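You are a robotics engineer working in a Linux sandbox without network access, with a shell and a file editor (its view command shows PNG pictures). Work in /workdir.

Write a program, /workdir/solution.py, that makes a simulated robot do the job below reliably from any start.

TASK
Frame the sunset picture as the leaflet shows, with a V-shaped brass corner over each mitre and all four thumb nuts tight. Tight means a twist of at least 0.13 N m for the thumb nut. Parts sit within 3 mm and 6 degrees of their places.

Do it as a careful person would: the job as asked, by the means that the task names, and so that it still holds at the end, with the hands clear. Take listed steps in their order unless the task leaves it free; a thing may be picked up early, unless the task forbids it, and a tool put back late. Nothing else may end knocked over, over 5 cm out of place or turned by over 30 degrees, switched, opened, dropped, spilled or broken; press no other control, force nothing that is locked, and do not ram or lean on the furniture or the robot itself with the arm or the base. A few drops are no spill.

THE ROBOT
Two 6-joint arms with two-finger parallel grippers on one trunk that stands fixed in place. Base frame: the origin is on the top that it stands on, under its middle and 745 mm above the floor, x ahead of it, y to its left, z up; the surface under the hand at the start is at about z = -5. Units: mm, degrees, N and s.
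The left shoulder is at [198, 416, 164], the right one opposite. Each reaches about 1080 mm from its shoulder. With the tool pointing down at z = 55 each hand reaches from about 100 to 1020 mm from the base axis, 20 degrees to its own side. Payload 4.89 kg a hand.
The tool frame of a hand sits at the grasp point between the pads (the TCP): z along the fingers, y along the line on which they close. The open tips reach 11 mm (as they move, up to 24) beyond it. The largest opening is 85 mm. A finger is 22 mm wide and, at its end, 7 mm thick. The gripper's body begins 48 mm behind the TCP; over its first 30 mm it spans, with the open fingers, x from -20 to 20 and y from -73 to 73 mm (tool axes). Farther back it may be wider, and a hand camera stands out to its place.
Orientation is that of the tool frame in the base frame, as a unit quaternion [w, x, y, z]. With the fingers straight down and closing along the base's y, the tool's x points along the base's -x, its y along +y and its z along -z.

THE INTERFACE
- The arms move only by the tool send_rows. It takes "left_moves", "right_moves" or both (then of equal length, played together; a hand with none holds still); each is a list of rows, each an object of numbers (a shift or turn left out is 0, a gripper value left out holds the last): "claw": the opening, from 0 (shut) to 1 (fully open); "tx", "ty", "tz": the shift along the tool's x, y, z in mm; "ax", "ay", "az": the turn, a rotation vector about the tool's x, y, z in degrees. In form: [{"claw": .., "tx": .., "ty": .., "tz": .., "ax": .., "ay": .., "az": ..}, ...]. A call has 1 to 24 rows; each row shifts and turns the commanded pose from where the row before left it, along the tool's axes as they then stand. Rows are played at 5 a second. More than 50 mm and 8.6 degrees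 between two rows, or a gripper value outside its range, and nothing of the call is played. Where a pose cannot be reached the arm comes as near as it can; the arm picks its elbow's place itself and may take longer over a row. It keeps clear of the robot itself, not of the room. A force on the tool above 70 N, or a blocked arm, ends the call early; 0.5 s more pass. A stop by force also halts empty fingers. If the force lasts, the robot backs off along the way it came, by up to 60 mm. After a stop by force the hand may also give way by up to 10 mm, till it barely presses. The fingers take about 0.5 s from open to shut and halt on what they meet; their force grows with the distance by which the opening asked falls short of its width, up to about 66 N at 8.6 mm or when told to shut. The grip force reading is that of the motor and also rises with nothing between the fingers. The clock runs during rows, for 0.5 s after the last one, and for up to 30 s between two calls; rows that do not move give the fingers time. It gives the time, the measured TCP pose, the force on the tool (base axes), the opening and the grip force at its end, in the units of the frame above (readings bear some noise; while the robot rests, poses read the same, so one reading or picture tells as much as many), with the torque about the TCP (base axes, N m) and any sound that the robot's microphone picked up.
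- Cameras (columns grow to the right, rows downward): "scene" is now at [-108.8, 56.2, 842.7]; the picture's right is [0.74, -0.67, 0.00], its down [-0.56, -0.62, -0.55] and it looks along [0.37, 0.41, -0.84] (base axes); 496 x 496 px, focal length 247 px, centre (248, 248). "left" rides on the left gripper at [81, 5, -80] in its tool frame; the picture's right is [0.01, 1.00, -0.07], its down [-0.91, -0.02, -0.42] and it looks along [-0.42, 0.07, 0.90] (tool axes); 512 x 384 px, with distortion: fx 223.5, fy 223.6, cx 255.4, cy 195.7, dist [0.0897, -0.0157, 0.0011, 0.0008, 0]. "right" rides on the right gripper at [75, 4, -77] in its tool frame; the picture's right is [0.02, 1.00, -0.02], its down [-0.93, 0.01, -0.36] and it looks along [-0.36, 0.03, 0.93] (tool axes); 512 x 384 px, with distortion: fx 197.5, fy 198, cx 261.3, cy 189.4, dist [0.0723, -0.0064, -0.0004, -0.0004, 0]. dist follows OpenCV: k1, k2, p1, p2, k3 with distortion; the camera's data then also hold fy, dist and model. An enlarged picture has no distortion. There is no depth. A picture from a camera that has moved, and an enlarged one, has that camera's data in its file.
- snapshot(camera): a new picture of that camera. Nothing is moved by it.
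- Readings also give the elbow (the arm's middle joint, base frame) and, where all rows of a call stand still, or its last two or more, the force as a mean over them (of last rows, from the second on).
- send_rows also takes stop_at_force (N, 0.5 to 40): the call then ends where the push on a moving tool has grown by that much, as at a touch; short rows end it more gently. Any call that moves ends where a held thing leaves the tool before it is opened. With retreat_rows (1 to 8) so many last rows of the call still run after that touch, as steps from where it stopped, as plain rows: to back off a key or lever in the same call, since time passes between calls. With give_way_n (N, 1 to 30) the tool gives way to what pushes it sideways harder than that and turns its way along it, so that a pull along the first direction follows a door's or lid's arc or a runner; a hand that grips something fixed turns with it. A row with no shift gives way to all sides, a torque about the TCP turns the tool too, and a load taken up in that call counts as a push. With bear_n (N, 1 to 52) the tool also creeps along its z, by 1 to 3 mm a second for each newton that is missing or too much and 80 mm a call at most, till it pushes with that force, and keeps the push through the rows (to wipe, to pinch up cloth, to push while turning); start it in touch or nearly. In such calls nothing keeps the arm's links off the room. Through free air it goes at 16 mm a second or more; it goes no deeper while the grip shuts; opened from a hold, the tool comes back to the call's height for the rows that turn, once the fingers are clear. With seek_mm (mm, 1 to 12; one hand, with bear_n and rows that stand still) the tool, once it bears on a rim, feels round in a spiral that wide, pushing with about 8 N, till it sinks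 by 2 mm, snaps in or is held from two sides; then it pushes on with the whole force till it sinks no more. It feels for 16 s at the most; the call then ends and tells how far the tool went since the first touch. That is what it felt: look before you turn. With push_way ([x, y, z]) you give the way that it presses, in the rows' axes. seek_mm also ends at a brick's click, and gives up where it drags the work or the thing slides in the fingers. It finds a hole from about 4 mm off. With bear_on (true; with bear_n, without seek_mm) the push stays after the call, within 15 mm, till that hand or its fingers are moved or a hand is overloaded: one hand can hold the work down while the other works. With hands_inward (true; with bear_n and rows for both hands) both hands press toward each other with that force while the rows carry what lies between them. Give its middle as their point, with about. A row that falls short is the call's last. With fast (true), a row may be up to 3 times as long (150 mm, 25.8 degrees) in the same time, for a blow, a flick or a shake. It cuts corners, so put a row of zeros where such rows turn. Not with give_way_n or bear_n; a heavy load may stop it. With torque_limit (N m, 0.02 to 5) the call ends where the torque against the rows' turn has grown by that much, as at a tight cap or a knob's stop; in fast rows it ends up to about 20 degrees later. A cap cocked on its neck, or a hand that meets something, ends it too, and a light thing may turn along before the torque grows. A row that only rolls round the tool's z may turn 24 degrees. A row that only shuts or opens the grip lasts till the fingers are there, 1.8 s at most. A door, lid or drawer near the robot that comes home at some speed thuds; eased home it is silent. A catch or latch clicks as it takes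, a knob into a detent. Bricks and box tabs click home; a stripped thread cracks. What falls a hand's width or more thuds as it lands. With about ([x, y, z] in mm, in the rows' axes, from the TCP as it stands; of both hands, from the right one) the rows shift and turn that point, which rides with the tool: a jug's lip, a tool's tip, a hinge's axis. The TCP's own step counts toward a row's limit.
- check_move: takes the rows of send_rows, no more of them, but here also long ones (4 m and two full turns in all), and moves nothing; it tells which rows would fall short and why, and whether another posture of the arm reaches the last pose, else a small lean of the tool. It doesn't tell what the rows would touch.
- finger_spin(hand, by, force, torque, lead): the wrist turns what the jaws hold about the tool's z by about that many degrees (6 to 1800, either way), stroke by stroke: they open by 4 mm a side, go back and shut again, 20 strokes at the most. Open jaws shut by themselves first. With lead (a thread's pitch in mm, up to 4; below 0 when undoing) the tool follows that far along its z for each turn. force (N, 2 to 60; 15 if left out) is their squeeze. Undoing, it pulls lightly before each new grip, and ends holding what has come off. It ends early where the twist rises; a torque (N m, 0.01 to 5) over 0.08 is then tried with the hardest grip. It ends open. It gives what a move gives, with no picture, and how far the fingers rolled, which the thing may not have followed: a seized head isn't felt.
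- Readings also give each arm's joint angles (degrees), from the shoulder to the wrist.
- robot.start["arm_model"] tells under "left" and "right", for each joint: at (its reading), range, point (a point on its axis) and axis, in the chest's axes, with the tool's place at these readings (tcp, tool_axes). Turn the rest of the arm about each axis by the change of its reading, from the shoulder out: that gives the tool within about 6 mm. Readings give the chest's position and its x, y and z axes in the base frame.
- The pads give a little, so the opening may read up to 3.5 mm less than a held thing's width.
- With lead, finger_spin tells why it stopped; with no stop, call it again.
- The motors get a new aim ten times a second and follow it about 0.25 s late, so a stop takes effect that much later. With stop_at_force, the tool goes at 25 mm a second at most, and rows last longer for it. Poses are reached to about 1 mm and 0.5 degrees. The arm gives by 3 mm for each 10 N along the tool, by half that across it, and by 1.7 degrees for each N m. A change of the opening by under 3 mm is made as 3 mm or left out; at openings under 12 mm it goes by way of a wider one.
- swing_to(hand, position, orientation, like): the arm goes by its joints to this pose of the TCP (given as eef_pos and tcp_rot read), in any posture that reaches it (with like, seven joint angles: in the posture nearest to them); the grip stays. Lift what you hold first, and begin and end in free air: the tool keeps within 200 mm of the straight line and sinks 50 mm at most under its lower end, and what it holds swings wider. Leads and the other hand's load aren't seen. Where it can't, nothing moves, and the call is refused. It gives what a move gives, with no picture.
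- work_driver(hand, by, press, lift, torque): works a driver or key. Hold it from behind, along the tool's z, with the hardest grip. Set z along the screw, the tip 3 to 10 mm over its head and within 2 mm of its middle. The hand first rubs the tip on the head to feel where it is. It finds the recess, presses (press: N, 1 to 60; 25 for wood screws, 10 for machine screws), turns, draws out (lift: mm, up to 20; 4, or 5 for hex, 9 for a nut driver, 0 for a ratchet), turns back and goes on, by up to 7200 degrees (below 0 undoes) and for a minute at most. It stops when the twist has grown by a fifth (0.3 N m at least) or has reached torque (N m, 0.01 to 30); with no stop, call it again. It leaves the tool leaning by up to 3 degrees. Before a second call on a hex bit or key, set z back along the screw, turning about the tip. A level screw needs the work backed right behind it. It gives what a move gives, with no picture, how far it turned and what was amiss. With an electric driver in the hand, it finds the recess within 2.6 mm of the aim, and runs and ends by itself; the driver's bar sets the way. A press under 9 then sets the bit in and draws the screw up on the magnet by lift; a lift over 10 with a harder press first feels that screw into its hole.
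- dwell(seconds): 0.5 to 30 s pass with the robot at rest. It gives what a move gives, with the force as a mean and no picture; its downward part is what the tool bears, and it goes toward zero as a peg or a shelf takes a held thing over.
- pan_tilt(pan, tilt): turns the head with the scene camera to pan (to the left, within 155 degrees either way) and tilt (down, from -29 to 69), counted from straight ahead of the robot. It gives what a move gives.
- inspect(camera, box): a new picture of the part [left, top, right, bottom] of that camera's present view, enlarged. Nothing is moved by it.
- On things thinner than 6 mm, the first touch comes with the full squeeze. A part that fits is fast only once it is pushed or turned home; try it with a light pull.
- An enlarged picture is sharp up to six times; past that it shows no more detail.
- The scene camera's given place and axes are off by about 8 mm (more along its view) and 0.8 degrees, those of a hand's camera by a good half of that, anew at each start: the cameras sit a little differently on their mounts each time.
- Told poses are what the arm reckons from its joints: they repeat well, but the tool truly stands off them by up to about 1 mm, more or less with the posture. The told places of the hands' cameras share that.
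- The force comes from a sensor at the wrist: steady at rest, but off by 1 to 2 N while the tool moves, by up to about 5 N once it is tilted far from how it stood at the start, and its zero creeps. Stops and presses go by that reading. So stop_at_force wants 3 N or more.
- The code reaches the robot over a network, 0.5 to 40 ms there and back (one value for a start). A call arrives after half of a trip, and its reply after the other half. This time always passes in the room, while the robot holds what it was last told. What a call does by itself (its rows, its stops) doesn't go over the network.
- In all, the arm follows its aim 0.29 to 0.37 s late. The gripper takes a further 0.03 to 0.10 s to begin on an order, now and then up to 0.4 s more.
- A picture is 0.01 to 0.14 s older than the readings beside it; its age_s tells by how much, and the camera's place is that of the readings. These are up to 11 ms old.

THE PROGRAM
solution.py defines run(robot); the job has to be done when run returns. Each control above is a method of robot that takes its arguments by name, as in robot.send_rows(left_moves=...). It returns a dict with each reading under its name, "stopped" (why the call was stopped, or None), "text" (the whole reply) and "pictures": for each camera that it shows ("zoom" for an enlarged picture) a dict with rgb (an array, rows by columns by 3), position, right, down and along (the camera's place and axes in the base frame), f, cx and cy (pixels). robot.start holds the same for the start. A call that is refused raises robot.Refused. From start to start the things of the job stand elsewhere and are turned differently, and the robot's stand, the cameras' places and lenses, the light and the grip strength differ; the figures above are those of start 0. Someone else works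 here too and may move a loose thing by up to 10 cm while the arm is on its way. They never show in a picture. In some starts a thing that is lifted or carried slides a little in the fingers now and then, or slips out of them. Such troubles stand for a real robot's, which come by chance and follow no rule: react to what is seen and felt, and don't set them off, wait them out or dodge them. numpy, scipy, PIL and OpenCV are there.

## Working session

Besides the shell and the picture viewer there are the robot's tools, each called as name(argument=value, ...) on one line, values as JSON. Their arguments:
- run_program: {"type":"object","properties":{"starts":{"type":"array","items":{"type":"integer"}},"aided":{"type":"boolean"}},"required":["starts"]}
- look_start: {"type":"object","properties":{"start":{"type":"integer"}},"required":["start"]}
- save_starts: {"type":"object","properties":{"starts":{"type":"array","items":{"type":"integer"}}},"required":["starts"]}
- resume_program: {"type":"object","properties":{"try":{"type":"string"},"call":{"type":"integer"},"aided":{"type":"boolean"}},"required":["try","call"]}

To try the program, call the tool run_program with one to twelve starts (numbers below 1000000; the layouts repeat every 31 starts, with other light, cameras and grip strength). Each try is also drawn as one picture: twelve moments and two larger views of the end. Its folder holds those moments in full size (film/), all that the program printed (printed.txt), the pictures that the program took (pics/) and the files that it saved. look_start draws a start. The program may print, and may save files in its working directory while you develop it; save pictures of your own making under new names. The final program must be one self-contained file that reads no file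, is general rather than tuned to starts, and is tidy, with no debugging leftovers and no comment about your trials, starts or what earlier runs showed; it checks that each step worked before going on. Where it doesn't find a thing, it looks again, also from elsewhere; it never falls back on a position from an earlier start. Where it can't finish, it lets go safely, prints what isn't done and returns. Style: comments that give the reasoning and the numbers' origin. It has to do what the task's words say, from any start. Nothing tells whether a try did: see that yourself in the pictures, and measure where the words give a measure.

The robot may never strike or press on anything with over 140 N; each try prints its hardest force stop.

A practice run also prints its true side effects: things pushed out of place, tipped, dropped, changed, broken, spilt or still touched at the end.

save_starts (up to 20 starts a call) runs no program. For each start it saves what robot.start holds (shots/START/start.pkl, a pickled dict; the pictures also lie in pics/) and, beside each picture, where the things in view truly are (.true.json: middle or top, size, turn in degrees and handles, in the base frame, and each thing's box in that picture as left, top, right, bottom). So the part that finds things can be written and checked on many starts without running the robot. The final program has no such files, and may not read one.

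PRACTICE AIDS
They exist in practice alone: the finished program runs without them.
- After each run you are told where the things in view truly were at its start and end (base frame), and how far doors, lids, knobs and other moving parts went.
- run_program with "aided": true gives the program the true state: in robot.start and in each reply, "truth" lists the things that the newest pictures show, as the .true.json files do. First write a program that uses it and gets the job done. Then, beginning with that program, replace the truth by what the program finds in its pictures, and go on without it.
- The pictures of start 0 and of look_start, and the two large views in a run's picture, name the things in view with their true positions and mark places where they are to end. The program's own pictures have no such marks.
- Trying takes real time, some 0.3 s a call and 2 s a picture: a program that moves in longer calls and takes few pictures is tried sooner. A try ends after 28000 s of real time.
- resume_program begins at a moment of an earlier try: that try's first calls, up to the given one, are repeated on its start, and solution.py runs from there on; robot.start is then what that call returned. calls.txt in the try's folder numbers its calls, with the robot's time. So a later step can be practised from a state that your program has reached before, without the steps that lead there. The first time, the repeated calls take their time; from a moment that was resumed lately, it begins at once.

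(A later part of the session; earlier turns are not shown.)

```bash
cd /workdir && cat src/a_head.py src/b_arm.py
```

```text
"""Frames the sunset picture as the leaflet shows it.

The leaflet's order: picture (face up), spacer, window mount and pane between the back panel's pins, the four rails
onto the pins, a brass corner over each mitre, a thumb nut on each stud.

Units are mm, degrees, N and N m. A pose is a 4 x 4 matrix in the base frame.
"""
import contextlib
import copy
import functools
import itertools

import cv2
import numpy as np
from scipy.ndimage import gaussian_filter1d, maximum_filter
from scipy.optimize import least_squares
from scipy.spatial.transform import Rotation


class Trouble(Exception):
    """A step did not work out; the text says how."""


class Blocked(Trouble):
    """An arm has stopped short."""


class NoWay(Trouble):
    """An arm cannot get to a pose; it has not moved."""


# ---------------------------------------------------------------------------------------------------------------------
# Poses

def turn(axis, degrees):
    """The pose that turns about the x, y or z axis."""
    pose = np.eye(4)
    i, j = {'x': (1, 2), 'y': (2, 0), 'z': (0, 1)}[axis]
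    c, s = np.cos(np.radians(degrees)), np.sin(np.radians(degrees))
    pose[i, i], pose[i, j], pose[j, i], pose[j, j] = c, -s, s, c
    return pose


def shift(x=0.0, y=0.0, z=0.0):
    pose = np.eye(4)
    pose[:3, 3] = x, y, z
    return pose


def motion(six):
    """The pose of a shift (first three numbers) and a rotation vector in degrees (last three)."""
    pose = shift(*six[:3])
    pose[:3, :3] = cv2.Rodrigues(np.radians(np.asarray(six[3:], float)))[0]
    return pose


def six_of(pose):
    return np.r_[pose[:3, 3], np.degrees(Rotation.from_matrix(pose[:3, :3]).as_rotvec())]


def inverse(pose):
    back = np.eye(4)
    back[:3, :3] = pose[:3, :3].T
    back[:3, 3] = -back[:3, :3] @ pose[:3, 3]
    return back


def apply(pose, points):
    return np.asarray(points, float) @ pose[:3, :3].T + pose[:3, 3]


def yaw_of(pose):
    return np.degrees(np.arctan2(pose[1, 0], pose[0, 0]))


def tilt_of(pose):
    return np.degrees(np.arccos(min(1.0, abs(pose[2, 2]))))


def lying(x, y, z, yaw):
    return shift(x, y, z) @ turn('z', yaw)


def apart(a, b):
    """Distance and angle between two poses."""
    six = six_of(inverse(a) @ b)
    return np.linalg.norm(six[:3]), np.linalg.norm(six[3:])


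def between(a, b, share):
    return a @ motion(share * six_of(inverse(a) @ b))


def unit(vector):
    return vector / np.maximum(np.linalg.norm(vector, axis=-1, keepdims=True), 1e-9)


def box_corners(low, high):
    return np.array(list(itertools.product(*zip(low, high))), float)


DOWN = turn('y', 180)  # the tool pointing down, its camera on the -x side


# ---------------------------------------------------------------------------------------------------------------------
# The arms

LANDING = np.array([0.3, 0.3, 0.3, 0.1, 0.1, 0.1])  # the scatter of the pose read about the pose commanded
NOTHING = np.zeros((0, 3))
TIPS = (11.0, 7.0)  # half the size of the shut finger tips, along the tool's x and y


def tip_reach(opening):
    """How far the finger tips reach beyond the TCP: they swing on 57 mm links, from 11 mm (open) to 24 mm (shut)."""
    return np.sqrt(57.15 ** 2 - (opening / 2 - 4.9) ** 2) - 32.7


class Chain:
    """An arm's kinematics from robot.start['arm_model'], and its links as rows of spheres."""

    def __init__(self, model, chest):
        used = [i for i, axis in enumerate(model['axis']) if np.any(axis)]
        self.used = used
        self.at = np.array(model['at'])[used]
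        self.range = np.array(model['range'])[used]
        self.points = apply(chest, model['point'])[used]
        self.axes = unit(np.array(model['axis'])[used] @ chest[:3, :3].T)
        u, _, vt = np.linalg.svd(np.array(model['tool_axes']).T)
        self.tool = shift(*model['tcp'])
        self.tool[:3, :3] = u @ vt
        self.tool = chest @ self.tool
        self.base = self.points[0]
        self.roll_sign = np.sign(self.axes[5] @ self.tool[:3, 2])
        # The joint housings and tubes, with radii as the scene camera shows them.
        base, shoulder, elbow, wrist1, wrist2, flange = self.points
        side = unit(shoulder - base)
        wrist3 = flange - 100 * self.tool[:3, 2]
        tubes = [(0, base - [0, 0, 100], base + [0, 0, 20], 66), (0, base, shoulder + 20 * side, 62),
                 (1, shoulder, elbow + 131 * side, 52), (2, elbow + 150 * side, elbow, 58), (2, elbow, wrist1, 42),
                 (3, wrist1 - 20 * side, wrist2, 42), (4, wrist2, wrist3, 42),
                 (5, wrist3 - 20 * self.tool[:3, 2], flange + 35 * self.tool[:3, 2], 42)]
        balls = [(link, a + share * (b - a), radius) for link, a, b, radius in tubes
                 for share in np.linspace(0, 1, 2 + int(np.linalg.norm(b - a) / radius))]
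        # The knuckles (73 mm to either side) and the hand camera on its bracket.
        hand = [((0, y, z), 22) for y in (-50, -25, 0, 25, 50) for z in (-75, -50)]
        hand += [((x, y, z), 24) for x, z in ((55, -115), (84, -100)) for y in (-10, 15)]
        balls += [(5, apply(self.tool, point), radius) for point, radius in hand]
        self.link, self.centres, self.radii = (np.array(column) for column in zip(*balls))
        self.swings = np.linalg.norm((self.centres - base)[:, :2], axis=1) > 1

    def links(self, joints):
        poses, pose = [], np.eye(4)
        for point, axis, angle in zip(self.points, self.axes, np.radians(joints - self.at)):
            step = np.eye(4)
            step[:3, :3] = cv2.Rodrigues(axis * angle)[0]
            step[:3, 3] = point - step[:3, :3] @ point
            pose = pose @ step
            poses.append(pose)
        return np.array(poses)

    def forward(self, joints):
        return self.links(joints)[-1] @ self.tool

    def spheres(self, joints):
        poses = self.links(joints)[self.link]
        return np.einsum('nij,nj->ni', poses[:, :3, :3], self.centres) + poses[:, :3, 3]

    def follow(self, pose, joints):
        """The joint angles for a pose, by damped Newton steps from nearby ones; None where it is out of reach."""
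        joints = np.array(joints, float)
        for _ in range(30):
            links = self.links(joints)
            tool = links[-1] @ self.tool
            error = np.r_[pose[:3, 3] - tool[:3, 3], 200 * cv2.Rodrigues(pose[:3, :3] @ tool[:3, :3].T)[0].ravel()]
            if np.linalg.norm(error) < 0.02:
                return joints
            axes = np.einsum('nij,nj->ni', links[:, :3, :3], self.axes)
            points = np.einsum('nij,nj->ni', links[:, :3, :3], self.points) + links[:, :3, 3]
            jacobian = np.c_[np.cross(axes, tool[:3, 3] - points), 200 * axes].T
            step = np.degrees(np.linalg.solve(jacobian.T @ jacobian + 10 * np.eye(6), jacobian.T @ error))
            joints += step * min(1, 25 / np.abs(step).max())
        return None

    def solve(self, pose):
        """The joint angles for a pose with the elbow up and the wrist over the tool, or None."""
        joints = np.array([0, 0, 100, 100, 90, 0.0])
        wrist = pose[:3, 3] - 242 * pose[:3, 2] - self.base
        here = self.forward(joints)[:3, 3] - self.base
        swing = np.degrees(np.arctan2(wrist[1], wrist[0]) - np.arctan2(here[1], here[0]))
        joints[0] = (swing * self.axes[0, 2] + 180) % 360 - 180
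        joints[5] = self.roll_sign * yaw_of(inverse(self.forward(joints)) @ pose)
        joints = self.follow(pose, joints)
        if joints is None:
            return None
        joints[5] = (joints[5] + 180) % 360 - 180
        return joints if self.slack(joints) > 0 else None

    def slack(self, joints):
        """Degrees to the nearest joint limit, less a margin. A stretched elbow and a flat wrist count as limits, and
        so do the angles at which check_move has the arm meet itself: 159 at the elbow, -58 at the shoulder."""
        limits = np.minimum(joints - self.range[:, 0], self.range[:, 1] - joints).min() - 4
        return min(limits, joints[2] - 25, 70 - abs(joints[4] - 90), 2 * (158 - joints[2]), joints[1] + 55)


class Arm:
    """One arm: its last readings, the pose last commanded (rows count from that one) and what it holds."""

    def __init__(self, cell, name):
        start = cell.robot.start
        chest = shift(*start['chest position'])
        chest[:3, :3] = np.array(start['chest axes']).T
        self.cell, self.name = cell, name
        self.chain = Chain(start['arm_model'][name], chest)
        self.aim, self.doubt = self.pose, np.diag(LANDING ** 2)
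        self.parking = self.joints
        self.held = self.hold = self.source = None  # the part in the fingers, the tool's pose on it, and where it lay
        self.barred = []  # joint angles at which the robot would not let the arm go on
        self.lowered = False  # whether the fingers are down among things
        self.mounts = []  # the camera's told pose on the tool, once for each picture
        self.camera_error = np.zeros(6)
        self.calibrated = False
        self.note_mount(start['pictures'][name])

    def reading(self, what):
        return self.cell.readings[f'{self.name}_{what}']

    @property
    def pose(self):
        w, x, y, z = self.reading('tcp_rot')
        pose = shift(*self.reading('eef_pos'))
        pose[:3, :3] = Rotation.from_quat([x, y, z, w]).as_matrix()
        return pose

    @property
    def joints(self):
        return np.array(self.reading('joint angles'))[self.chain.used]

    @property
    def force(self):
        return np.array(self.reading('force'))

    @property
    def torque(self):
        return np.array(self.reading('wrist_torque'))

    @property
    def opening(self):
        return self.reading('opening')

    @property
    def load(self):
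        """Points on what the hand holds, in the tool frame."""
        return apply(inverse(self.hold), self.held.hull()) if self.held else NOTHING

    def note_mount(self, data):
        self.mounts.append(inverse(self.pose) @ told_pose(data))

    @property
    def mount(self):
        """The told pose of the camera on the tool. The mean evens out the rounding of the tool's quaternion."""
        first = self.mounts[0]
        return first @ motion(np.median([six_of(inverse(first) @ mount) for mount in self.mounts], axis=0))

    def rows(self, poses):
        """Rows from the commanded pose through these poses, and where they end. A step too long for a row is split.

        Rows are rounded to 0.1 mm and degrees, so each one takes up what the rounding of the last has left over."""
        rows, here = [], self.aim
        for pose in poses:
            distance, angle = apart(here, pose)
            count, first = int(max(distance / 49, angle / 8.3)) + 1, here
            for i in range(1, count + 1):
                step = np.round(six_of(inverse(here) @ between(first, pose, i / count)), 1)
                rows.append(dict(zip(('tx', 'ty', 'tz', 'ax', 'ay', 'az'), step.tolist())))
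                here = here @ motion(step)
        return rows, here

    def send(self, rows, **options):
        """Plays rows. True if the force or torque limit that was asked for ended them; any other stop is trouble."""
        reply = self.cell.call('send_rows', **{f'{self.name}_moves': rows}, **options)
        stopped = reply['stopped'] or ''
        if 'out of reach' in reply['text']:
            self.barred.append(self.joints)
            stopped = stopped or 'a pose is out of reach'
        if stopped:
            self.reset_aim()
        if stopped and 'asked' not in stopped:
            raise (Trouble if 'left the tool' in stopped else Blocked)(f'the {self.name} arm: {stopped}')
        return bool(stopped)

    def play(self, poses, opening=None, **options):
        """Moves through the poses, one row each. True if a touch ended the move."""
        rows, end = self.rows(poses)
        path = sum(abs(row[key]) for row in rows for key in ('tx', 'ty', 'tz'))
        if opening is not None:
            rows[0]['claw'] = float(np.clip(opening / 85, 0, 1))
        if any(self.send(rows[i:i + 24], **options) for i in range(0, len(rows), 24)):
            return True
        back = inverse(end) @ self.aim
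        self.aim = end
        # The commanded pose is never told, and 0.1 degrees of error in it grow to 1 mm over a long move. So a Kalman
        # filter corrects it from each landing in free air.
        carry = np.kron(np.eye(2), back[:3, :3])
        carry[:3, 3:] = np.radians(np.cross(back[:3, 3], back[:3, :3].T).T)
        self.doubt = carry @ self.doubt @ carry.T + np.diag(LANDING ** 2) / 25
        error = six_of(inverse(self.aim) @ self.pose)
        if path > 50 and not options and np.max(np.abs(error) / LANDING) > 8:  # a stop under load has thrown it off
            self.reset_aim()
        elif path > 2 and not options:
            gain = self.doubt @ np.linalg.inv(self.doubt + np.diag(LANDING ** 2))
            self.aim, self.doubt = self.aim @ motion(gain @ error), self.doubt - gain @ self.doubt
        return False

    def reset_aim(self):
        """After a stop the robot counts from where the tool stands."""
        self.aim, self.doubt = self.pose, np.diag(LANDING ** 2)

    def line(self, goal, step=30.0, **options):
        """Moves straight to the goal in rows of this many mm."""
        distance, angle = apart(self.aim, goal)
        count = int(max(distance / step, angle / min(8, step))) + 1
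        return self.play([between(self.aim, goal, (i + 1) / count) for i in range(count)], **options)

    def rise(self, height):
        """Straight up, gently at first."""
        self.play([shift(z=height * share) @ self.aim for share in (0.06, 0.18, 0.36, 0.64, 1)])
        self.lowered = False

    def lower(self, goal, force=4.0, step=3.0):
        """Moves straight to the goal unless something is touched; the tool then barely presses on that."""
        self.lowered = True
        return self.line(goal, step, stop_at_force=force)

    def grip(self, opening):
        self.play([self.aim], opening=opening)

    def settle(self, goal):
        """Goes to a pose in free air. The joints stick within 0.5 mm, so a poor landing is made anew from aside."""
        self.line(goal)
        for attempt in range(3):
            if np.hypot(*(inverse(goal) @ self.pose)[:2, 3]) < 0.45 + 0.1 * attempt:
                break
            self.play([goal @ shift(2, 2 - 4 * (attempt % 2), -2), goal, goal])

    def roll(self, angle, advance=0.0, **options):
        """Advances along the tool, then turns the last joint to this angle in the 24 degree rows allowed for that."""
        degrees = angle - self.chain.roll_sign * self.joints[5]
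        count = int(abs(degrees) / 23.9) + 1
        step = round(degrees / count, 1)
        self.aim = self.aim @ lying(0, 0, advance, step * count)
        return self.send([{'tz': advance}] + [{'az': step}] * count, **options)

    def wiggle(self, radius, force):
        """Bears down with this force while it circles twice, as one eases a part onto pins."""
        centre = self.aim
        ring = [shift(*apply(turn('z', angle), [radius, 0, 0])) @ centre for angle in range(0, 720, 60)]
        way = {'push_way': np.round(-centre[2, :3], 3).tolist()} if tilt_of(centre) > 5 else {}
        self.play([centre, *ring, centre, centre], bear_n=force, **way)
        # The push stays on after the call, and the arm gives 0.3 mm for each newton of it.
        self.aim = shift(z=self.pose[2, 3] - 0.3 * force - centre[2, 3]) @ centre
        self.doubt[2, 2] += 1
```

```bash
cd /workdir && cat src/d_parts.py src/e_cell.py
```

```text
# ---------------------------------------------------------------------------------------------------------------------
# The parts. Sizes were measured from calibrated close-ups, for a 200 x 150 picture; a kit is these times one scale.

PANEL = (119.0, 94.0, 13.0)  # half length, half width, thickness
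SHEET = (100.0, 75.0)  # half length and half width of picture, spacer, mount and pane; the pins leave 0.5 mm round them
THICKNESS = {'picture': 3.0, 'spacer': 5.0, 'mount': 3.0, 'pane': 3.0}
LEVEL = {'picture': 0.0, 'spacer': 3.0, 'mount': 8.0, 'pane': 11.0}  # of each sheet's underside over the panel
RACK = (50.0, 39.5, 26.0)  # half length, half width and height of the rack in which picture and pane stand
SLOT_GAP, SLOT_FLOOR = 45.0, 6.0  # between its two slots, and the height of their bottom
BAR = {'spacer': 12.0, 'mount': 23.0}  # from the outer edge to the window
STUD = (103.0, 78.0, 35.5)  # place and height of a threaded stud; a pin stands 32 mm from it along either side
PIN_GAP, PIN_HEIGHT = 32.0, 27.0  # the pins taper from 5 to 2 mm at the top, so they catch what is within 1.7 mm
RAIL_HALF = {'long rail': 118.5, 'short rail': 93.5}
RAIL_OUT, RAIL_IN = 16.0, 10.0  # from the holes' line to the outer and the inner edge
RAIL_HEIGHT, RAIL_LIP, RAIL_FOOT = 22.0, 8.0, 12.0  # its section is an L: the thickness of its lip and of its foot
LEG_HALF, LEG_END, BRASS = 8.75, 43.75, 4.0  # a corner's leg: half its width, knee hole to its end, thickness
NUT_RADIUS, NUT_HEIGHT, DOME = 9.4, 13.5, (8.6, 11.0)  # the dome: its rim's radius and height
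ORDER = ('picture', 'spacer', 'mount', 'pane', 'long rail', 'short rail', 'corner', 'nut')
UPRIGHT = ('picture', 'pane')  # these stand in the rack
LEAFLET_SLOPE = 54.0  # degrees from the level; it is 400 to 440 mm wide and up to 280 high


@functools.lru_cache(maxsize=None)
def shape_of(kind):
    """A part's outline and the boxes (low and high corner) that hold it, in its own frame.

    That frame lies in the underside: in the middle for the sheets and a nut, between the holes of a rail (y outward),
    in the knee hole of a corner (legs along -x and -y). The panel's lies in its top."""
    if kind == 'panel':
        a, b, thickness = PANEL
        studs = [((x - 3, y - 3, 0), (x + 3, y + 3, STUD[2])) for x, y in rectangle(*STUD[:2])]
        pins = [((x - 3, y - 3, 0), (x + 3, y + 3, PIN_HEIGHT))
                for x, y in rectangle(STUD[0] - PIN_GAP, STUD[1]) + rectangle(STUD[0], STUD[1] - PIN_GAP)]
        return polygon(rectangle(a, b), 0, thickness), [((-a, -b, -thickness), (a, b, 0)), *studs, *pins]
    if kind == 'rack':
        a, b, top = RACK
        return polygon(rectangle(a, b), top, top), [((-a, -b, 0), (a, b, top))]
    if kind in THICKNESS:
        (a, b), top = SHEET, THICKNESS[kind]
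        outline = polygon(rectangle(a, b), top, top)
        if kind not in BAR:
            return outline, [((-a, -b, 0), (a, b, top))]
        c, d = a - BAR[kind], b - BAR[kind]
        return (outline + polygon(rectangle(c, d)[::-1], top, top),
                [((-a, -b, 0), (a, -d, top)), ((-a, d, 0), (a, b, top)),
                 ((-a, -b, 0), (-c, b, top)), ((c, -b, 0), (a, b, top))])
    if kind in RAIL_HALF:
        half, inner = RAIL_HALF[kind], RAIL_HALF[kind] - RAIL_OUT - RAIL_IN
        corners = [(half, RAIL_OUT), (-half, RAIL_OUT), (-inner, -RAIL_IN), (inner, -RAIL_IN)]
        outline = polygon(corners, RAIL_HEIGHT, RAIL_LIP, 2.0)
        notch = half + 0.5 - RAIL_OUT  # where the stud passes through the mitre
        outline = outline[np.hypot(np.abs(outline.points[:, 0]) - notch, outline.points[:, 1]) > 5]
        for side in (-1, 1):
            outline += circle(side * (notch - PIN_GAP), 0, RAIL_HEIGHT, 2.7, hole=True)
        return outline, [((-inner - 6, -RAIL_IN, 0), (inner + 6, RAIL_OUT, RAIL_HEIGHT)),
                         ((-half, 3, 0), (half, RAIL_OUT, RAIL_HEIGHT))]
    if kind == 'corner':
        w, e = LEG_HALF, LEG_END
        outline = polygon([(w, w), (-e, w), (-e, -w), (-w, -w), (-w, -e), (w, -e)], BRASS, BRASS, 1.5)
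        for x, y in ((0, 0), (-PIN_GAP, 0), (0, -PIN_GAP)):
            outline += circle(x, y, BRASS, 3.25, hole=True)
        return outline, [((-e, -w, 0), (w, w, BRASS)), ((-w, -e, 0), (w, w, BRASS))]
    r = NUT_RADIUS
    rim = circle(0, 0, DOME[1], DOME[0], count=48, wall=DOME[1])
    rim.wall += (r - DOME[0]) * rim.outward
    return rim.solid(), [((-r, -r, 0), (r, r, NUT_HEIGHT))]


def fallen_outlines(kind):
    """How else a fallen part may look from above: a rail on its outer side or tipped onto its lip, a nut on its side."""
    if kind in RAIL_HALF:
        half, inner = RAIL_HALF[kind], RAIL_HALF[kind] - RAIL_OUT - RAIL_IN
        return [polygon([(half, 14), (-half, 14), (-half, -8), (half, -8)], 14, 14),
                polygon([(half, 20), (-half, 20), (-half, 3), (-inner, -14), (inner, -14), (half, 3)], 12, 12)]
    return [polygon(rectangle(NUT_HEIGHT / 2, NUT_RADIUS), NUT_RADIUS, NUT_RADIUS, 1.5)] * (kind == 'nut')


class Part:
    def __init__(self, kind, pose, scale):
        self.kind, self.pose, self.scale = kind, pose, scale
        self.seat = None  # its pose on the panel, once it is there
        self.done = False  # of a sheet that was felt to lie flat, or a nut that is tight
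        self.nominal, self.nominal_boxes = shape_of(kind)

    @property
    def outline(self):
        return self.nominal.scaled(self.scale)

    @property
    def boxes(self):
        return np.array(self.nominal_boxes, float) * self.scale

    @property
    def centre(self):
        return apply(self.pose, self.boxes.mean((0, 1)))

    @property
    def stands(self):
        return tilt_of(self.pose) > 60

    def bodies(self):
        return [apply(self.pose, box_corners(*box)) for box in self.boxes]

    def hull(self):
        """Points all over the part, in its own frame, no more than 40 mm apart."""
        grids = [[np.linspace(a, b, 2 + int((b - a) / 40)) for a, b in zip(*box)] for box in self.boxes]
        return np.concatenate([np.array(list(itertools.product(*grid))) for grid in grids])

    def distance(self, points, axes=3):
        """How far points are from the part; with two axes, as seen from above."""
        local = apply(inverse(self.pose), points)[..., :axes]
        return np.min([box_distance(local, *box) for box in self.boxes[..., :axes]], axis=0)


def box_distance(points, low, high):
    beyond = np.maximum(low - points, points - high)
    return np.linalg.norm(np.maximum(beyond, 0), axis=-1) + np.minimum(beyond.max(-1), 0)


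def seats_of(kind, scale):
    """The places for a kind of part on the panel. Each entry lists the turns in which the part fits there."""
    if kind in THICKNESS:
        return [[lying(0, 0, LEVEL[kind] * scale, yaw) for yaw in (0, 180)]]
    if kind in RAIL_HALF:
        yaws, out = ((0, 180), STUD[1]) if kind == 'long rail' else ((90, 270), STUD[0])
        return [[turn('z', yaw) @ shift(y=out * scale)] for yaw in yaws]
    studs = zip(rectangle(STUD[0] * scale, STUD[1] * scale), (180, 270, 0, 90))
    if kind == 'corner':
        return [[lying(x, y, RAIL_HEIGHT * scale, yaw)] for (x, y), yaw in studs]
    return [[lying(x, y, (RAIL_HEIGHT + BRASS) * scale, yaw) for yaw in range(0, 360, 45)] for (x, y), _ in studs]


# ---------------------------------------------------------------------------------------------------------------------
# The cell: what is known of the room, and moves through it. One arm works at a time while the other waits aside.

POLE = [((0, 0, z), 55) for z in (0, 40)] + [((-0.17 * z, 0, z), 40) for z in range(80, 880, 40)]  # the head's stand
PARKED = (330.0, 430.0)  # a waiting hand's distance from its base, and its height
CARRY = 68.0  # over the table; clears the finished frame, which is 53 mm high
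RACK_ZONE = ((-340, 400, 0), (-90, 620, 175))  # from the leaflet's foot: kept clear of until the upright sheets are found
WAYS = [*itertools.product((CARRY, 130, 200, 300), ((0, 2000), (340, 2000)), (True, False)),
        *itertools.product((100, 200, 300, 400), ((340, 600), (340, 480), (300, 300)), (False,))]


class Cell:
    def __init__(self, robot):
        self.robot = robot
        self.readings = dict(robot.start)
        self.left, self.right = Arm(self, 'left'), Arm(self, 'right')
        self.working = self.left
        self.table = -5.0  # as told, until it is measured
        self.scale = 1.0
        self.parts = []
        self.panel = None
        self.slot = None  # where the picture stood in the rack
        self.leaflet = None  # the pose of the middle of its foot, x toward the wall
        self.leaflet_half = 260.0  # half its width, with room for error until it is measured
        self.carry = 230.0  # the least height of a way; it clears the upright sheets until these are found
        self.surveys = 0
        self.attempt = 0  # at the present step; a new attempt looks from another side
        self.mistaken = []  # (kind, place) of what proved not to be there
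        self.astray = set()  # the kinds of which a part has fallen or is missing: it may lie anywhere and anyhow
        self.spot = None  # the clear place on the mat to which such a part was last brought

    def call(self, name, **arguments):
        try:
            reply = getattr(self.robot, name)(**arguments)
        except self.robot.Refused as refusal:
            raise Trouble(f'{name} was refused: {refusal}') from refusal
        self.readings.update(reply)
        return reply

    @property
    def arms(self):
        """Those that can work, the one that is at work first."""
        return [arm for arm in (self.working, self.other(self.working)) if arm.calibrated]

    def handiest(self, point):
        """The arm for which a point is nearest to the middle of its reach."""
        return min(self.arms or [self.left], key=lambda arm: abs(np.linalg.norm(point - arm.chain.base) - 450))

    def other(self, arm):
        return self.right if arm is self.left else self.left

    def loose(self, *kinds):
        return [part for part in self.parts if part.seat is None and part.kind in kinds]

    def seated(self, *kinds):
        return [part for part in self.parts if part.seat is not None and part.kind in kinds]

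    def free_seats(self, kind):
        taken = [part.seat[:2, 3] for part in self.seated(kind)]
        return [turns for turns in seats_of(kind, self.scale)
                if not any(np.linalg.norm(turns[0][:2, 3] - place) < 20 for place in taken)]

    def set_panel(self, pose):
        self.panel.pose = pose
        for part in self.seated(*ORDER):
            part.pose = pose @ part.seat

    def forget(self, part, reason):
        self.parts.remove(part)
        self.mistaken.append((part.kind, part.pose[:2, 3]))
        return Trouble(f'the {part.kind} {reason}')

    # Clearance

    def leaflet_distance(self, points):
        x, y, z = np.moveaxis(apply(inverse(self.leaflet), points), -1, 0)
        slope = np.radians(LEAFLET_SLOPE)
        wedge = np.maximum.reduce([np.cos(slope) * z - np.sin(slope) * x, np.abs(y) - self.leaflet_half, z - 285])
        return np.minimum(wedge, 185 - x)  # the wall is just behind its top

    def room_distance(self, points):
        """How far points are from the leaflet, the wall behind it, the head's stand and the sheets in the rack."""
        centres, radii = (np.array(column) for column in zip(*POLE))
        distance = np.min(np.linalg.norm(points[:, None] - centres, axis=2) - radii, axis=1)
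        if self.leaflet is not None:
            distance = np.minimum(distance, self.leaflet_distance(points))
            if self.slot is None:
                distance = np.minimum(distance, box_distance(apply(inverse(self.leaflet), points), *RACK_ZONE))
        for part in self.loose(*UPRIGHT):  # thickened, so that no way passes through between two of its steps
            distance = np.minimum(distance, part.distance(points) - 15) if part.stands else distance
        return distance

    def room_clearance(self, arm, joints):
        """The rack may stand close to the base, which turns on the spot and so needs no margin."""
        return np.min((self.room_distance(arm.chain.spheres(joints)) - arm.chain.radii)[arm.chain.swings])

    def clearance(self, arm, joints, load=NOTHING, parked=False):
        """The least room that the arm, and what it holds, has to the room and to the other arm (once it is parked)."""
        centres, radii, link = arm.chain.spheres(joints), arm.chain.radii, arm.chain.link
        other = self.other(arm)
        theirs = other.chain.spheres(other.parking if parked else other.joints)
        points = apply(arm.chain.forward(joints), np.r_[load, [[0, 0, 15]]])
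        least = np.where(link < 5, 50, 0.7 * radii)  # check_move has the arms meet at these gaps; 50 is safe for all

        def gap(a, a_radii, b, b_radii):
            return np.min(np.linalg.norm(a[:, None] - b, axis=2) - np.reshape(a_radii, (-1, 1)) - b_radii)

        return min(self.room_clearance(arm, joints),
                   np.min((centres[:, 2] - radii)[(link > 0) & (link < 5)]) - self.table - 55,
                   max(gap(centres, radii + 50, theirs, other.chain.radii), gap(centres, radii + least, theirs, other.chain.radii) / 4),
                   gap(centres[link == 5], radii[link == 5], centres[link < 2], radii[link < 2]),
                   gap(points, 12, centres[link < 3], radii[link < 3]), gap(points, 0, theirs, other.chain.radii),
                   np.min(self.room_distance(points)) + 10, *(4 * np.abs(joints - stop).max() - 12 for stop in arm.barred))

    def ease(self, arm, poses, load=NOTHING):
        """How comfortable a run of poses is: its least clearance in mm or slack in thirds of a degree; 30 is plenty."""
        joints, least = arm.chain.solve(poses[0]), 30.0
        for pose in poses:
            joints = None if joints is None else arm.chain.follow(pose, joints)
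            if joints is None:
                return -99.0
            least = min(least, self.clearance(arm, joints, load, parked=True), 3 * arm.chain.slack(joints))
        return least

    # Ways

    def raised(self, arm, pose, height):
        """The pose, lifted if need be till the fingers and what they hold are this high over the table."""
        lowest = apply(pose, np.r_[arm.load, [[0, 0, 24]]])[:, 2].min()
        return shift(z=max(0, self.table + height - lowest)) @ pose

    def way(self, arm, goal, height, straight, radii):
        """Joint angles along a way: up to `height`, to within `radii` of the arm's base, across in a straight line or
        by the joints, and likewise down to the goal. None where the arm cannot follow."""
        chain = arm.chain
        tops = [self.raised(arm, pose, height) for pose in (arm.aim, goal)]
        spokes = [(pose[:3, 3] - chain.base)[:2] for pose in tops]
        ends = [shift(*unit(spoke) * np.clip(np.linalg.norm(spoke), *radii) - spoke) @ top for spoke, top in zip(spokes, tops)]
        path = [chain.follow(arm.aim, arm.joints)]

        def extend(a, b):
            distance, angle = apart(a, b)
            count = int(max(distance / 40, angle / 8)) + 1
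            for i in range(count if distance + angle > 0.5 else 0):
                if path[-1] is not None:
                    path.append(chain.follow(between(a, b, (i + 1) / count), path[-1]))

        extend(arm.aim, tops[0])
        extend(tops[0], ends[0])
        if straight:
            extend(*ends)
        else:
            first, last = path[-1], chain.solve(goal)
            last = chain.follow(ends[1], last)
            if first is None or last is None:
                return None
            poses = [chain.forward(first + share * (last - first)) for share in np.linspace(0, 1, 9)]
            length, angle = np.sum([apart(a, b) for a, b in zip(poses, poses[1:])], axis=0)
            count = int(max(length / 42, angle / 7.8)) + 1
            for share in np.arange(1, count + 1) / count:  # the joints' way may sag: keep it up
                joints = first + share * (last - first)
                path.append(chain.follow(self.raised(arm, chain.forward(joints), height), joints))
        extend(ends[1], tops[1])
        extend(tops[1], goal)
        return None if any(joints is None or chain.slack(joints) < -3 for joints in path[1:]) else path

    def travel(self, arm, goal, opening=None):
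        """Takes the lowest way to the goal that keeps 20 mm clear of everything, or as clear as its ends are."""
        last = arm.chain.solve(goal)
        if last is None:
            raise NoWay(f'the {arm.name} arm does not reach {goal[:3, 3].round()}')
        half = (arm.opening if opening is None else opening) / 2 + 7
        load = np.r_[arm.load, [[0, -half, 15], [0, half, 15]]]
        wanted = min(20, self.clearance(arm, arm.joints, load) - 2, self.clearance(arm, last, load) - 2)
        ways = []
        for height, radii, straight in WAYS:
            path = self.way(arm, goal, max(height, self.carry), straight, radii)
            if path is None:
                continue
            gap = min((self.clearance(arm, a + share * (b - a), load)
                       for a, b in zip(path, path[1:]) for share in (1 / 3, 2 / 3, 1)), default=wanted)
            if gap >= min(2 * wanted, wanted, 3):
                ways.append((gap, [arm.chain.forward(joints) for joints in path[1:-1]] + [goal]))
            if gap >= wanted:
                break
        if not ways:
            raise NoWay(f'the {arm.name} arm finds no clear way to {goal[:3, 3].round()}')
        poses = max(ways, key=lambda way: way[0])[1]
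        if arm.held:  # start and stop gently with a part in the hand
            poses = [between(arm.aim, poses[0], 0.3), *poses[:-1], between(([arm.aim] + poses)[-2], goal, 0.7), goal]
        start = arm.aim
        try:
            arm.play(poses, opening)
            if np.linalg.norm(arm.force) > 15:
                raise Blocked(f'the {arm.name} hand has met something')
        except Blocked:  # back off along the way, or every new way would start in the same touch
            reached = np.argmin([sum(apart(arm.pose, pose)) for pose in poses])
            arm.play([start, *poses][reached::-1][:3])
            raise
        if max(apart(arm.aim, goal)) > 1:
            arm.line(goal)
        distance, angle = apart(arm.pose, goal)
        if distance > 6 or angle > 3:
            raise Trouble(f'the {arm.name} arm ended {distance:.0f} mm and {angle:.0f} degrees off its aim')

    def draw_in(self, arm):
        """Back toward its base and up, without any swing: the one move that is safe before the room is known."""
        away = unit((arm.aim[:3, 3] - arm.chain.base)[:2])
        goal = lying(*(arm.chain.base[:2] + PARKED[0] * away), PARKED[1], yaw_of(arm.aim @ DOWN)) @ DOWN
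        arm.line(arm.chain.forward(np.r_[arm.joints[0], arm.chain.solve(goal)[1:]]), 45, opening=85)
        arm.parking = arm.joints

    def choose_parking(self):
        """An arm waits drawn in, and swung outward as far as the wall and the sheets in the rack let it: 120 degrees
        take even its shoulder, which sticks out sideways, out of the other arm's way."""
        for arm, side in ((self.left, 1), (self.right, -1)):
            def is_free(joints):
                centres, radii = arm.chain.spheres(joints), arm.chain.radii
                return np.min(self.leaflet_distance(centres) - radii) > 110 and self.room_clearance(arm, joints) > 20

            sweep = [arm.chain.solve(lying(*arm.chain.base[:2], PARKED[1], side * swing) @ shift(x=PARKED[0]) @ DOWN)
                     for swing in range(-20, 125, 5)]
            for arm.parking in itertools.takewhile(is_free, itertools.dropwhile(lambda joints: not is_free(joints), sweep)):
                pass

    def park(self, arm):
        if np.abs(arm.joints - arm.parking).max() > 3:
            self.travel(arm, arm.chain.forward(arm.parking), opening=85)

    def change_to(self, arm):
        self.park(self.other(arm))
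        self.working = arm

    def heading(self, arm, point):
        """The yaw at which the hand's camera is on the side of the arm's own base."""
        return np.degrees(np.arctan2(*(point - arm.chain.base)[1::-1]))

    # Pictures

    def arm_bodies(self, looking=None):
        """The arms, what they hold and the head's stand as small convex bodies, to mask them in pictures."""
        ball = unit(np.array([p for p in itertools.product((-1, 0, 1), repeat=3) if any(p)], float))[::2]
        spheres, grippers = POLE[:14], []
        for arm in (self.left, self.right):
            keep = arm.chain.link < (5 if arm is looking else 6)
            spheres += zip(arm.chain.spheres(arm.joints)[keep], arm.chain.radii[keep])
            grippers += gripper_bodies(arm.pose, arm.opening)
            if arm.held:
                grippers += Part(arm.held.kind, arm.pose @ inverse(arm.hold), self.scale).bodies()
        return [centre + 1.15 * radius * np.r_[ball, -ball] for centre, radius in spheres] + grippers

    def overview(self, point):
        """The head camera's picture toward a point."""
        self.call('pan_tilt', pan=round(np.degrees(np.arctan2(point[1], point[0] + 150))), tilt=55)
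        self.call('dwell', seconds=0.5)
        return Picture(self.call('snapshot', camera='scene')['pictures']['scene'], hidden=self.arm_bodies())

    def look(self, arm):
        arm.play([arm.aim])  # a picture is older than the readings, so the arm has to have stood a moment
        data = self.call('snapshot', camera=arm.name)['pictures'][arm.name]
        arm.note_mount(data)
        return Picture(data, arm.camera_error, gripper_bodies(arm.pose, arm.opening))

    def enlarge(self, arm, picture, points, margin):
        """An enlarged picture of where these points lie in one just taken, with a margin in mm round them."""
        points = np.reshape(points, (-1, 1, 3)) + box_corners((-margin, -margin, 0), (margin, margin, 0))
        pixels = np.clip(picture.project(points.reshape(-1, 3))[0], 0, picture.size - 1)
        low, high = pixels.min(0), pixels.max(0)
        half = np.clip(((high - low + 16) / picture.size).max(), 1 / 6, 1) * picture.size / 2  # sharp up to 6 times
        middle = np.clip((low + high) / 2, half, picture.size - half)
        box = np.r_[middle - half, middle + half].astype(int).tolist()
        return Picture(self.call('inspect', camera=arm.name, box=box)['pictures']['zoom'], arm.camera_error, picture.hidden)

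    def in_sight(self, arm, tool, point):
        """False if an arm would stand between the hand's camera and the point."""
        ray = np.linspace((tool @ arm.mount)[:3, 3], point, 20)[:, None]
        other = self.other(arm)
        return all((np.linalg.norm(ray - chain.spheres(joints), axis=2) > chain.radii)[:, chain.link < 4].all()
                   for chain, joints in ((arm.chain, arm.chain.solve(tool)), (other.chain, other.joints)))

    def view(self, arm, point, height, directions=None):
        """A list with one picture of a point, taken this high over it from the first of the directions (yaw, lean) that
        leaves the arm room; empty if none does. The point shows 10 degrees over the middle, since the fingers take up
        the picture's lower part. At a lean of 15 degrees it is straight below the camera."""
        if arm is not self.working:
            self.change_to(arm)
        if directions is None:
            yaw = self.heading(arm, point) + 70 * self.attempt
            directions = directions_of(yaw + np.array([0, 180, -90, 90, -45, 45]), (12, -5, 28, -22, 45))
        for room, (yaw, lean) in itertools.product((20, 4), directions):
            tool = turn('z', yaw) @ turn('y', lean) @ DOWN
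            camera = tool @ arm.mount
            sight = camera[:3, :3] @ [0, -0.174, 0.985]
            pose = shift(*(point - camera[:3, 3] + sight * height / sight[2])) @ tool
            if self.ease(arm, [pose], arm.load) > room and self.in_sight(arm, pose, point):
                try:
                    self.travel(arm, pose, opening=None if arm.held else 85)
                except NoWay:
                    continue
                picture = self.look(arm)
                picture.hidden = self.arm_bodies(arm)
                return [picture]
        return []


def directions_of(yaws, leans):
    return [(yaw, lean) for lean in leans for yaw in yaws]
```

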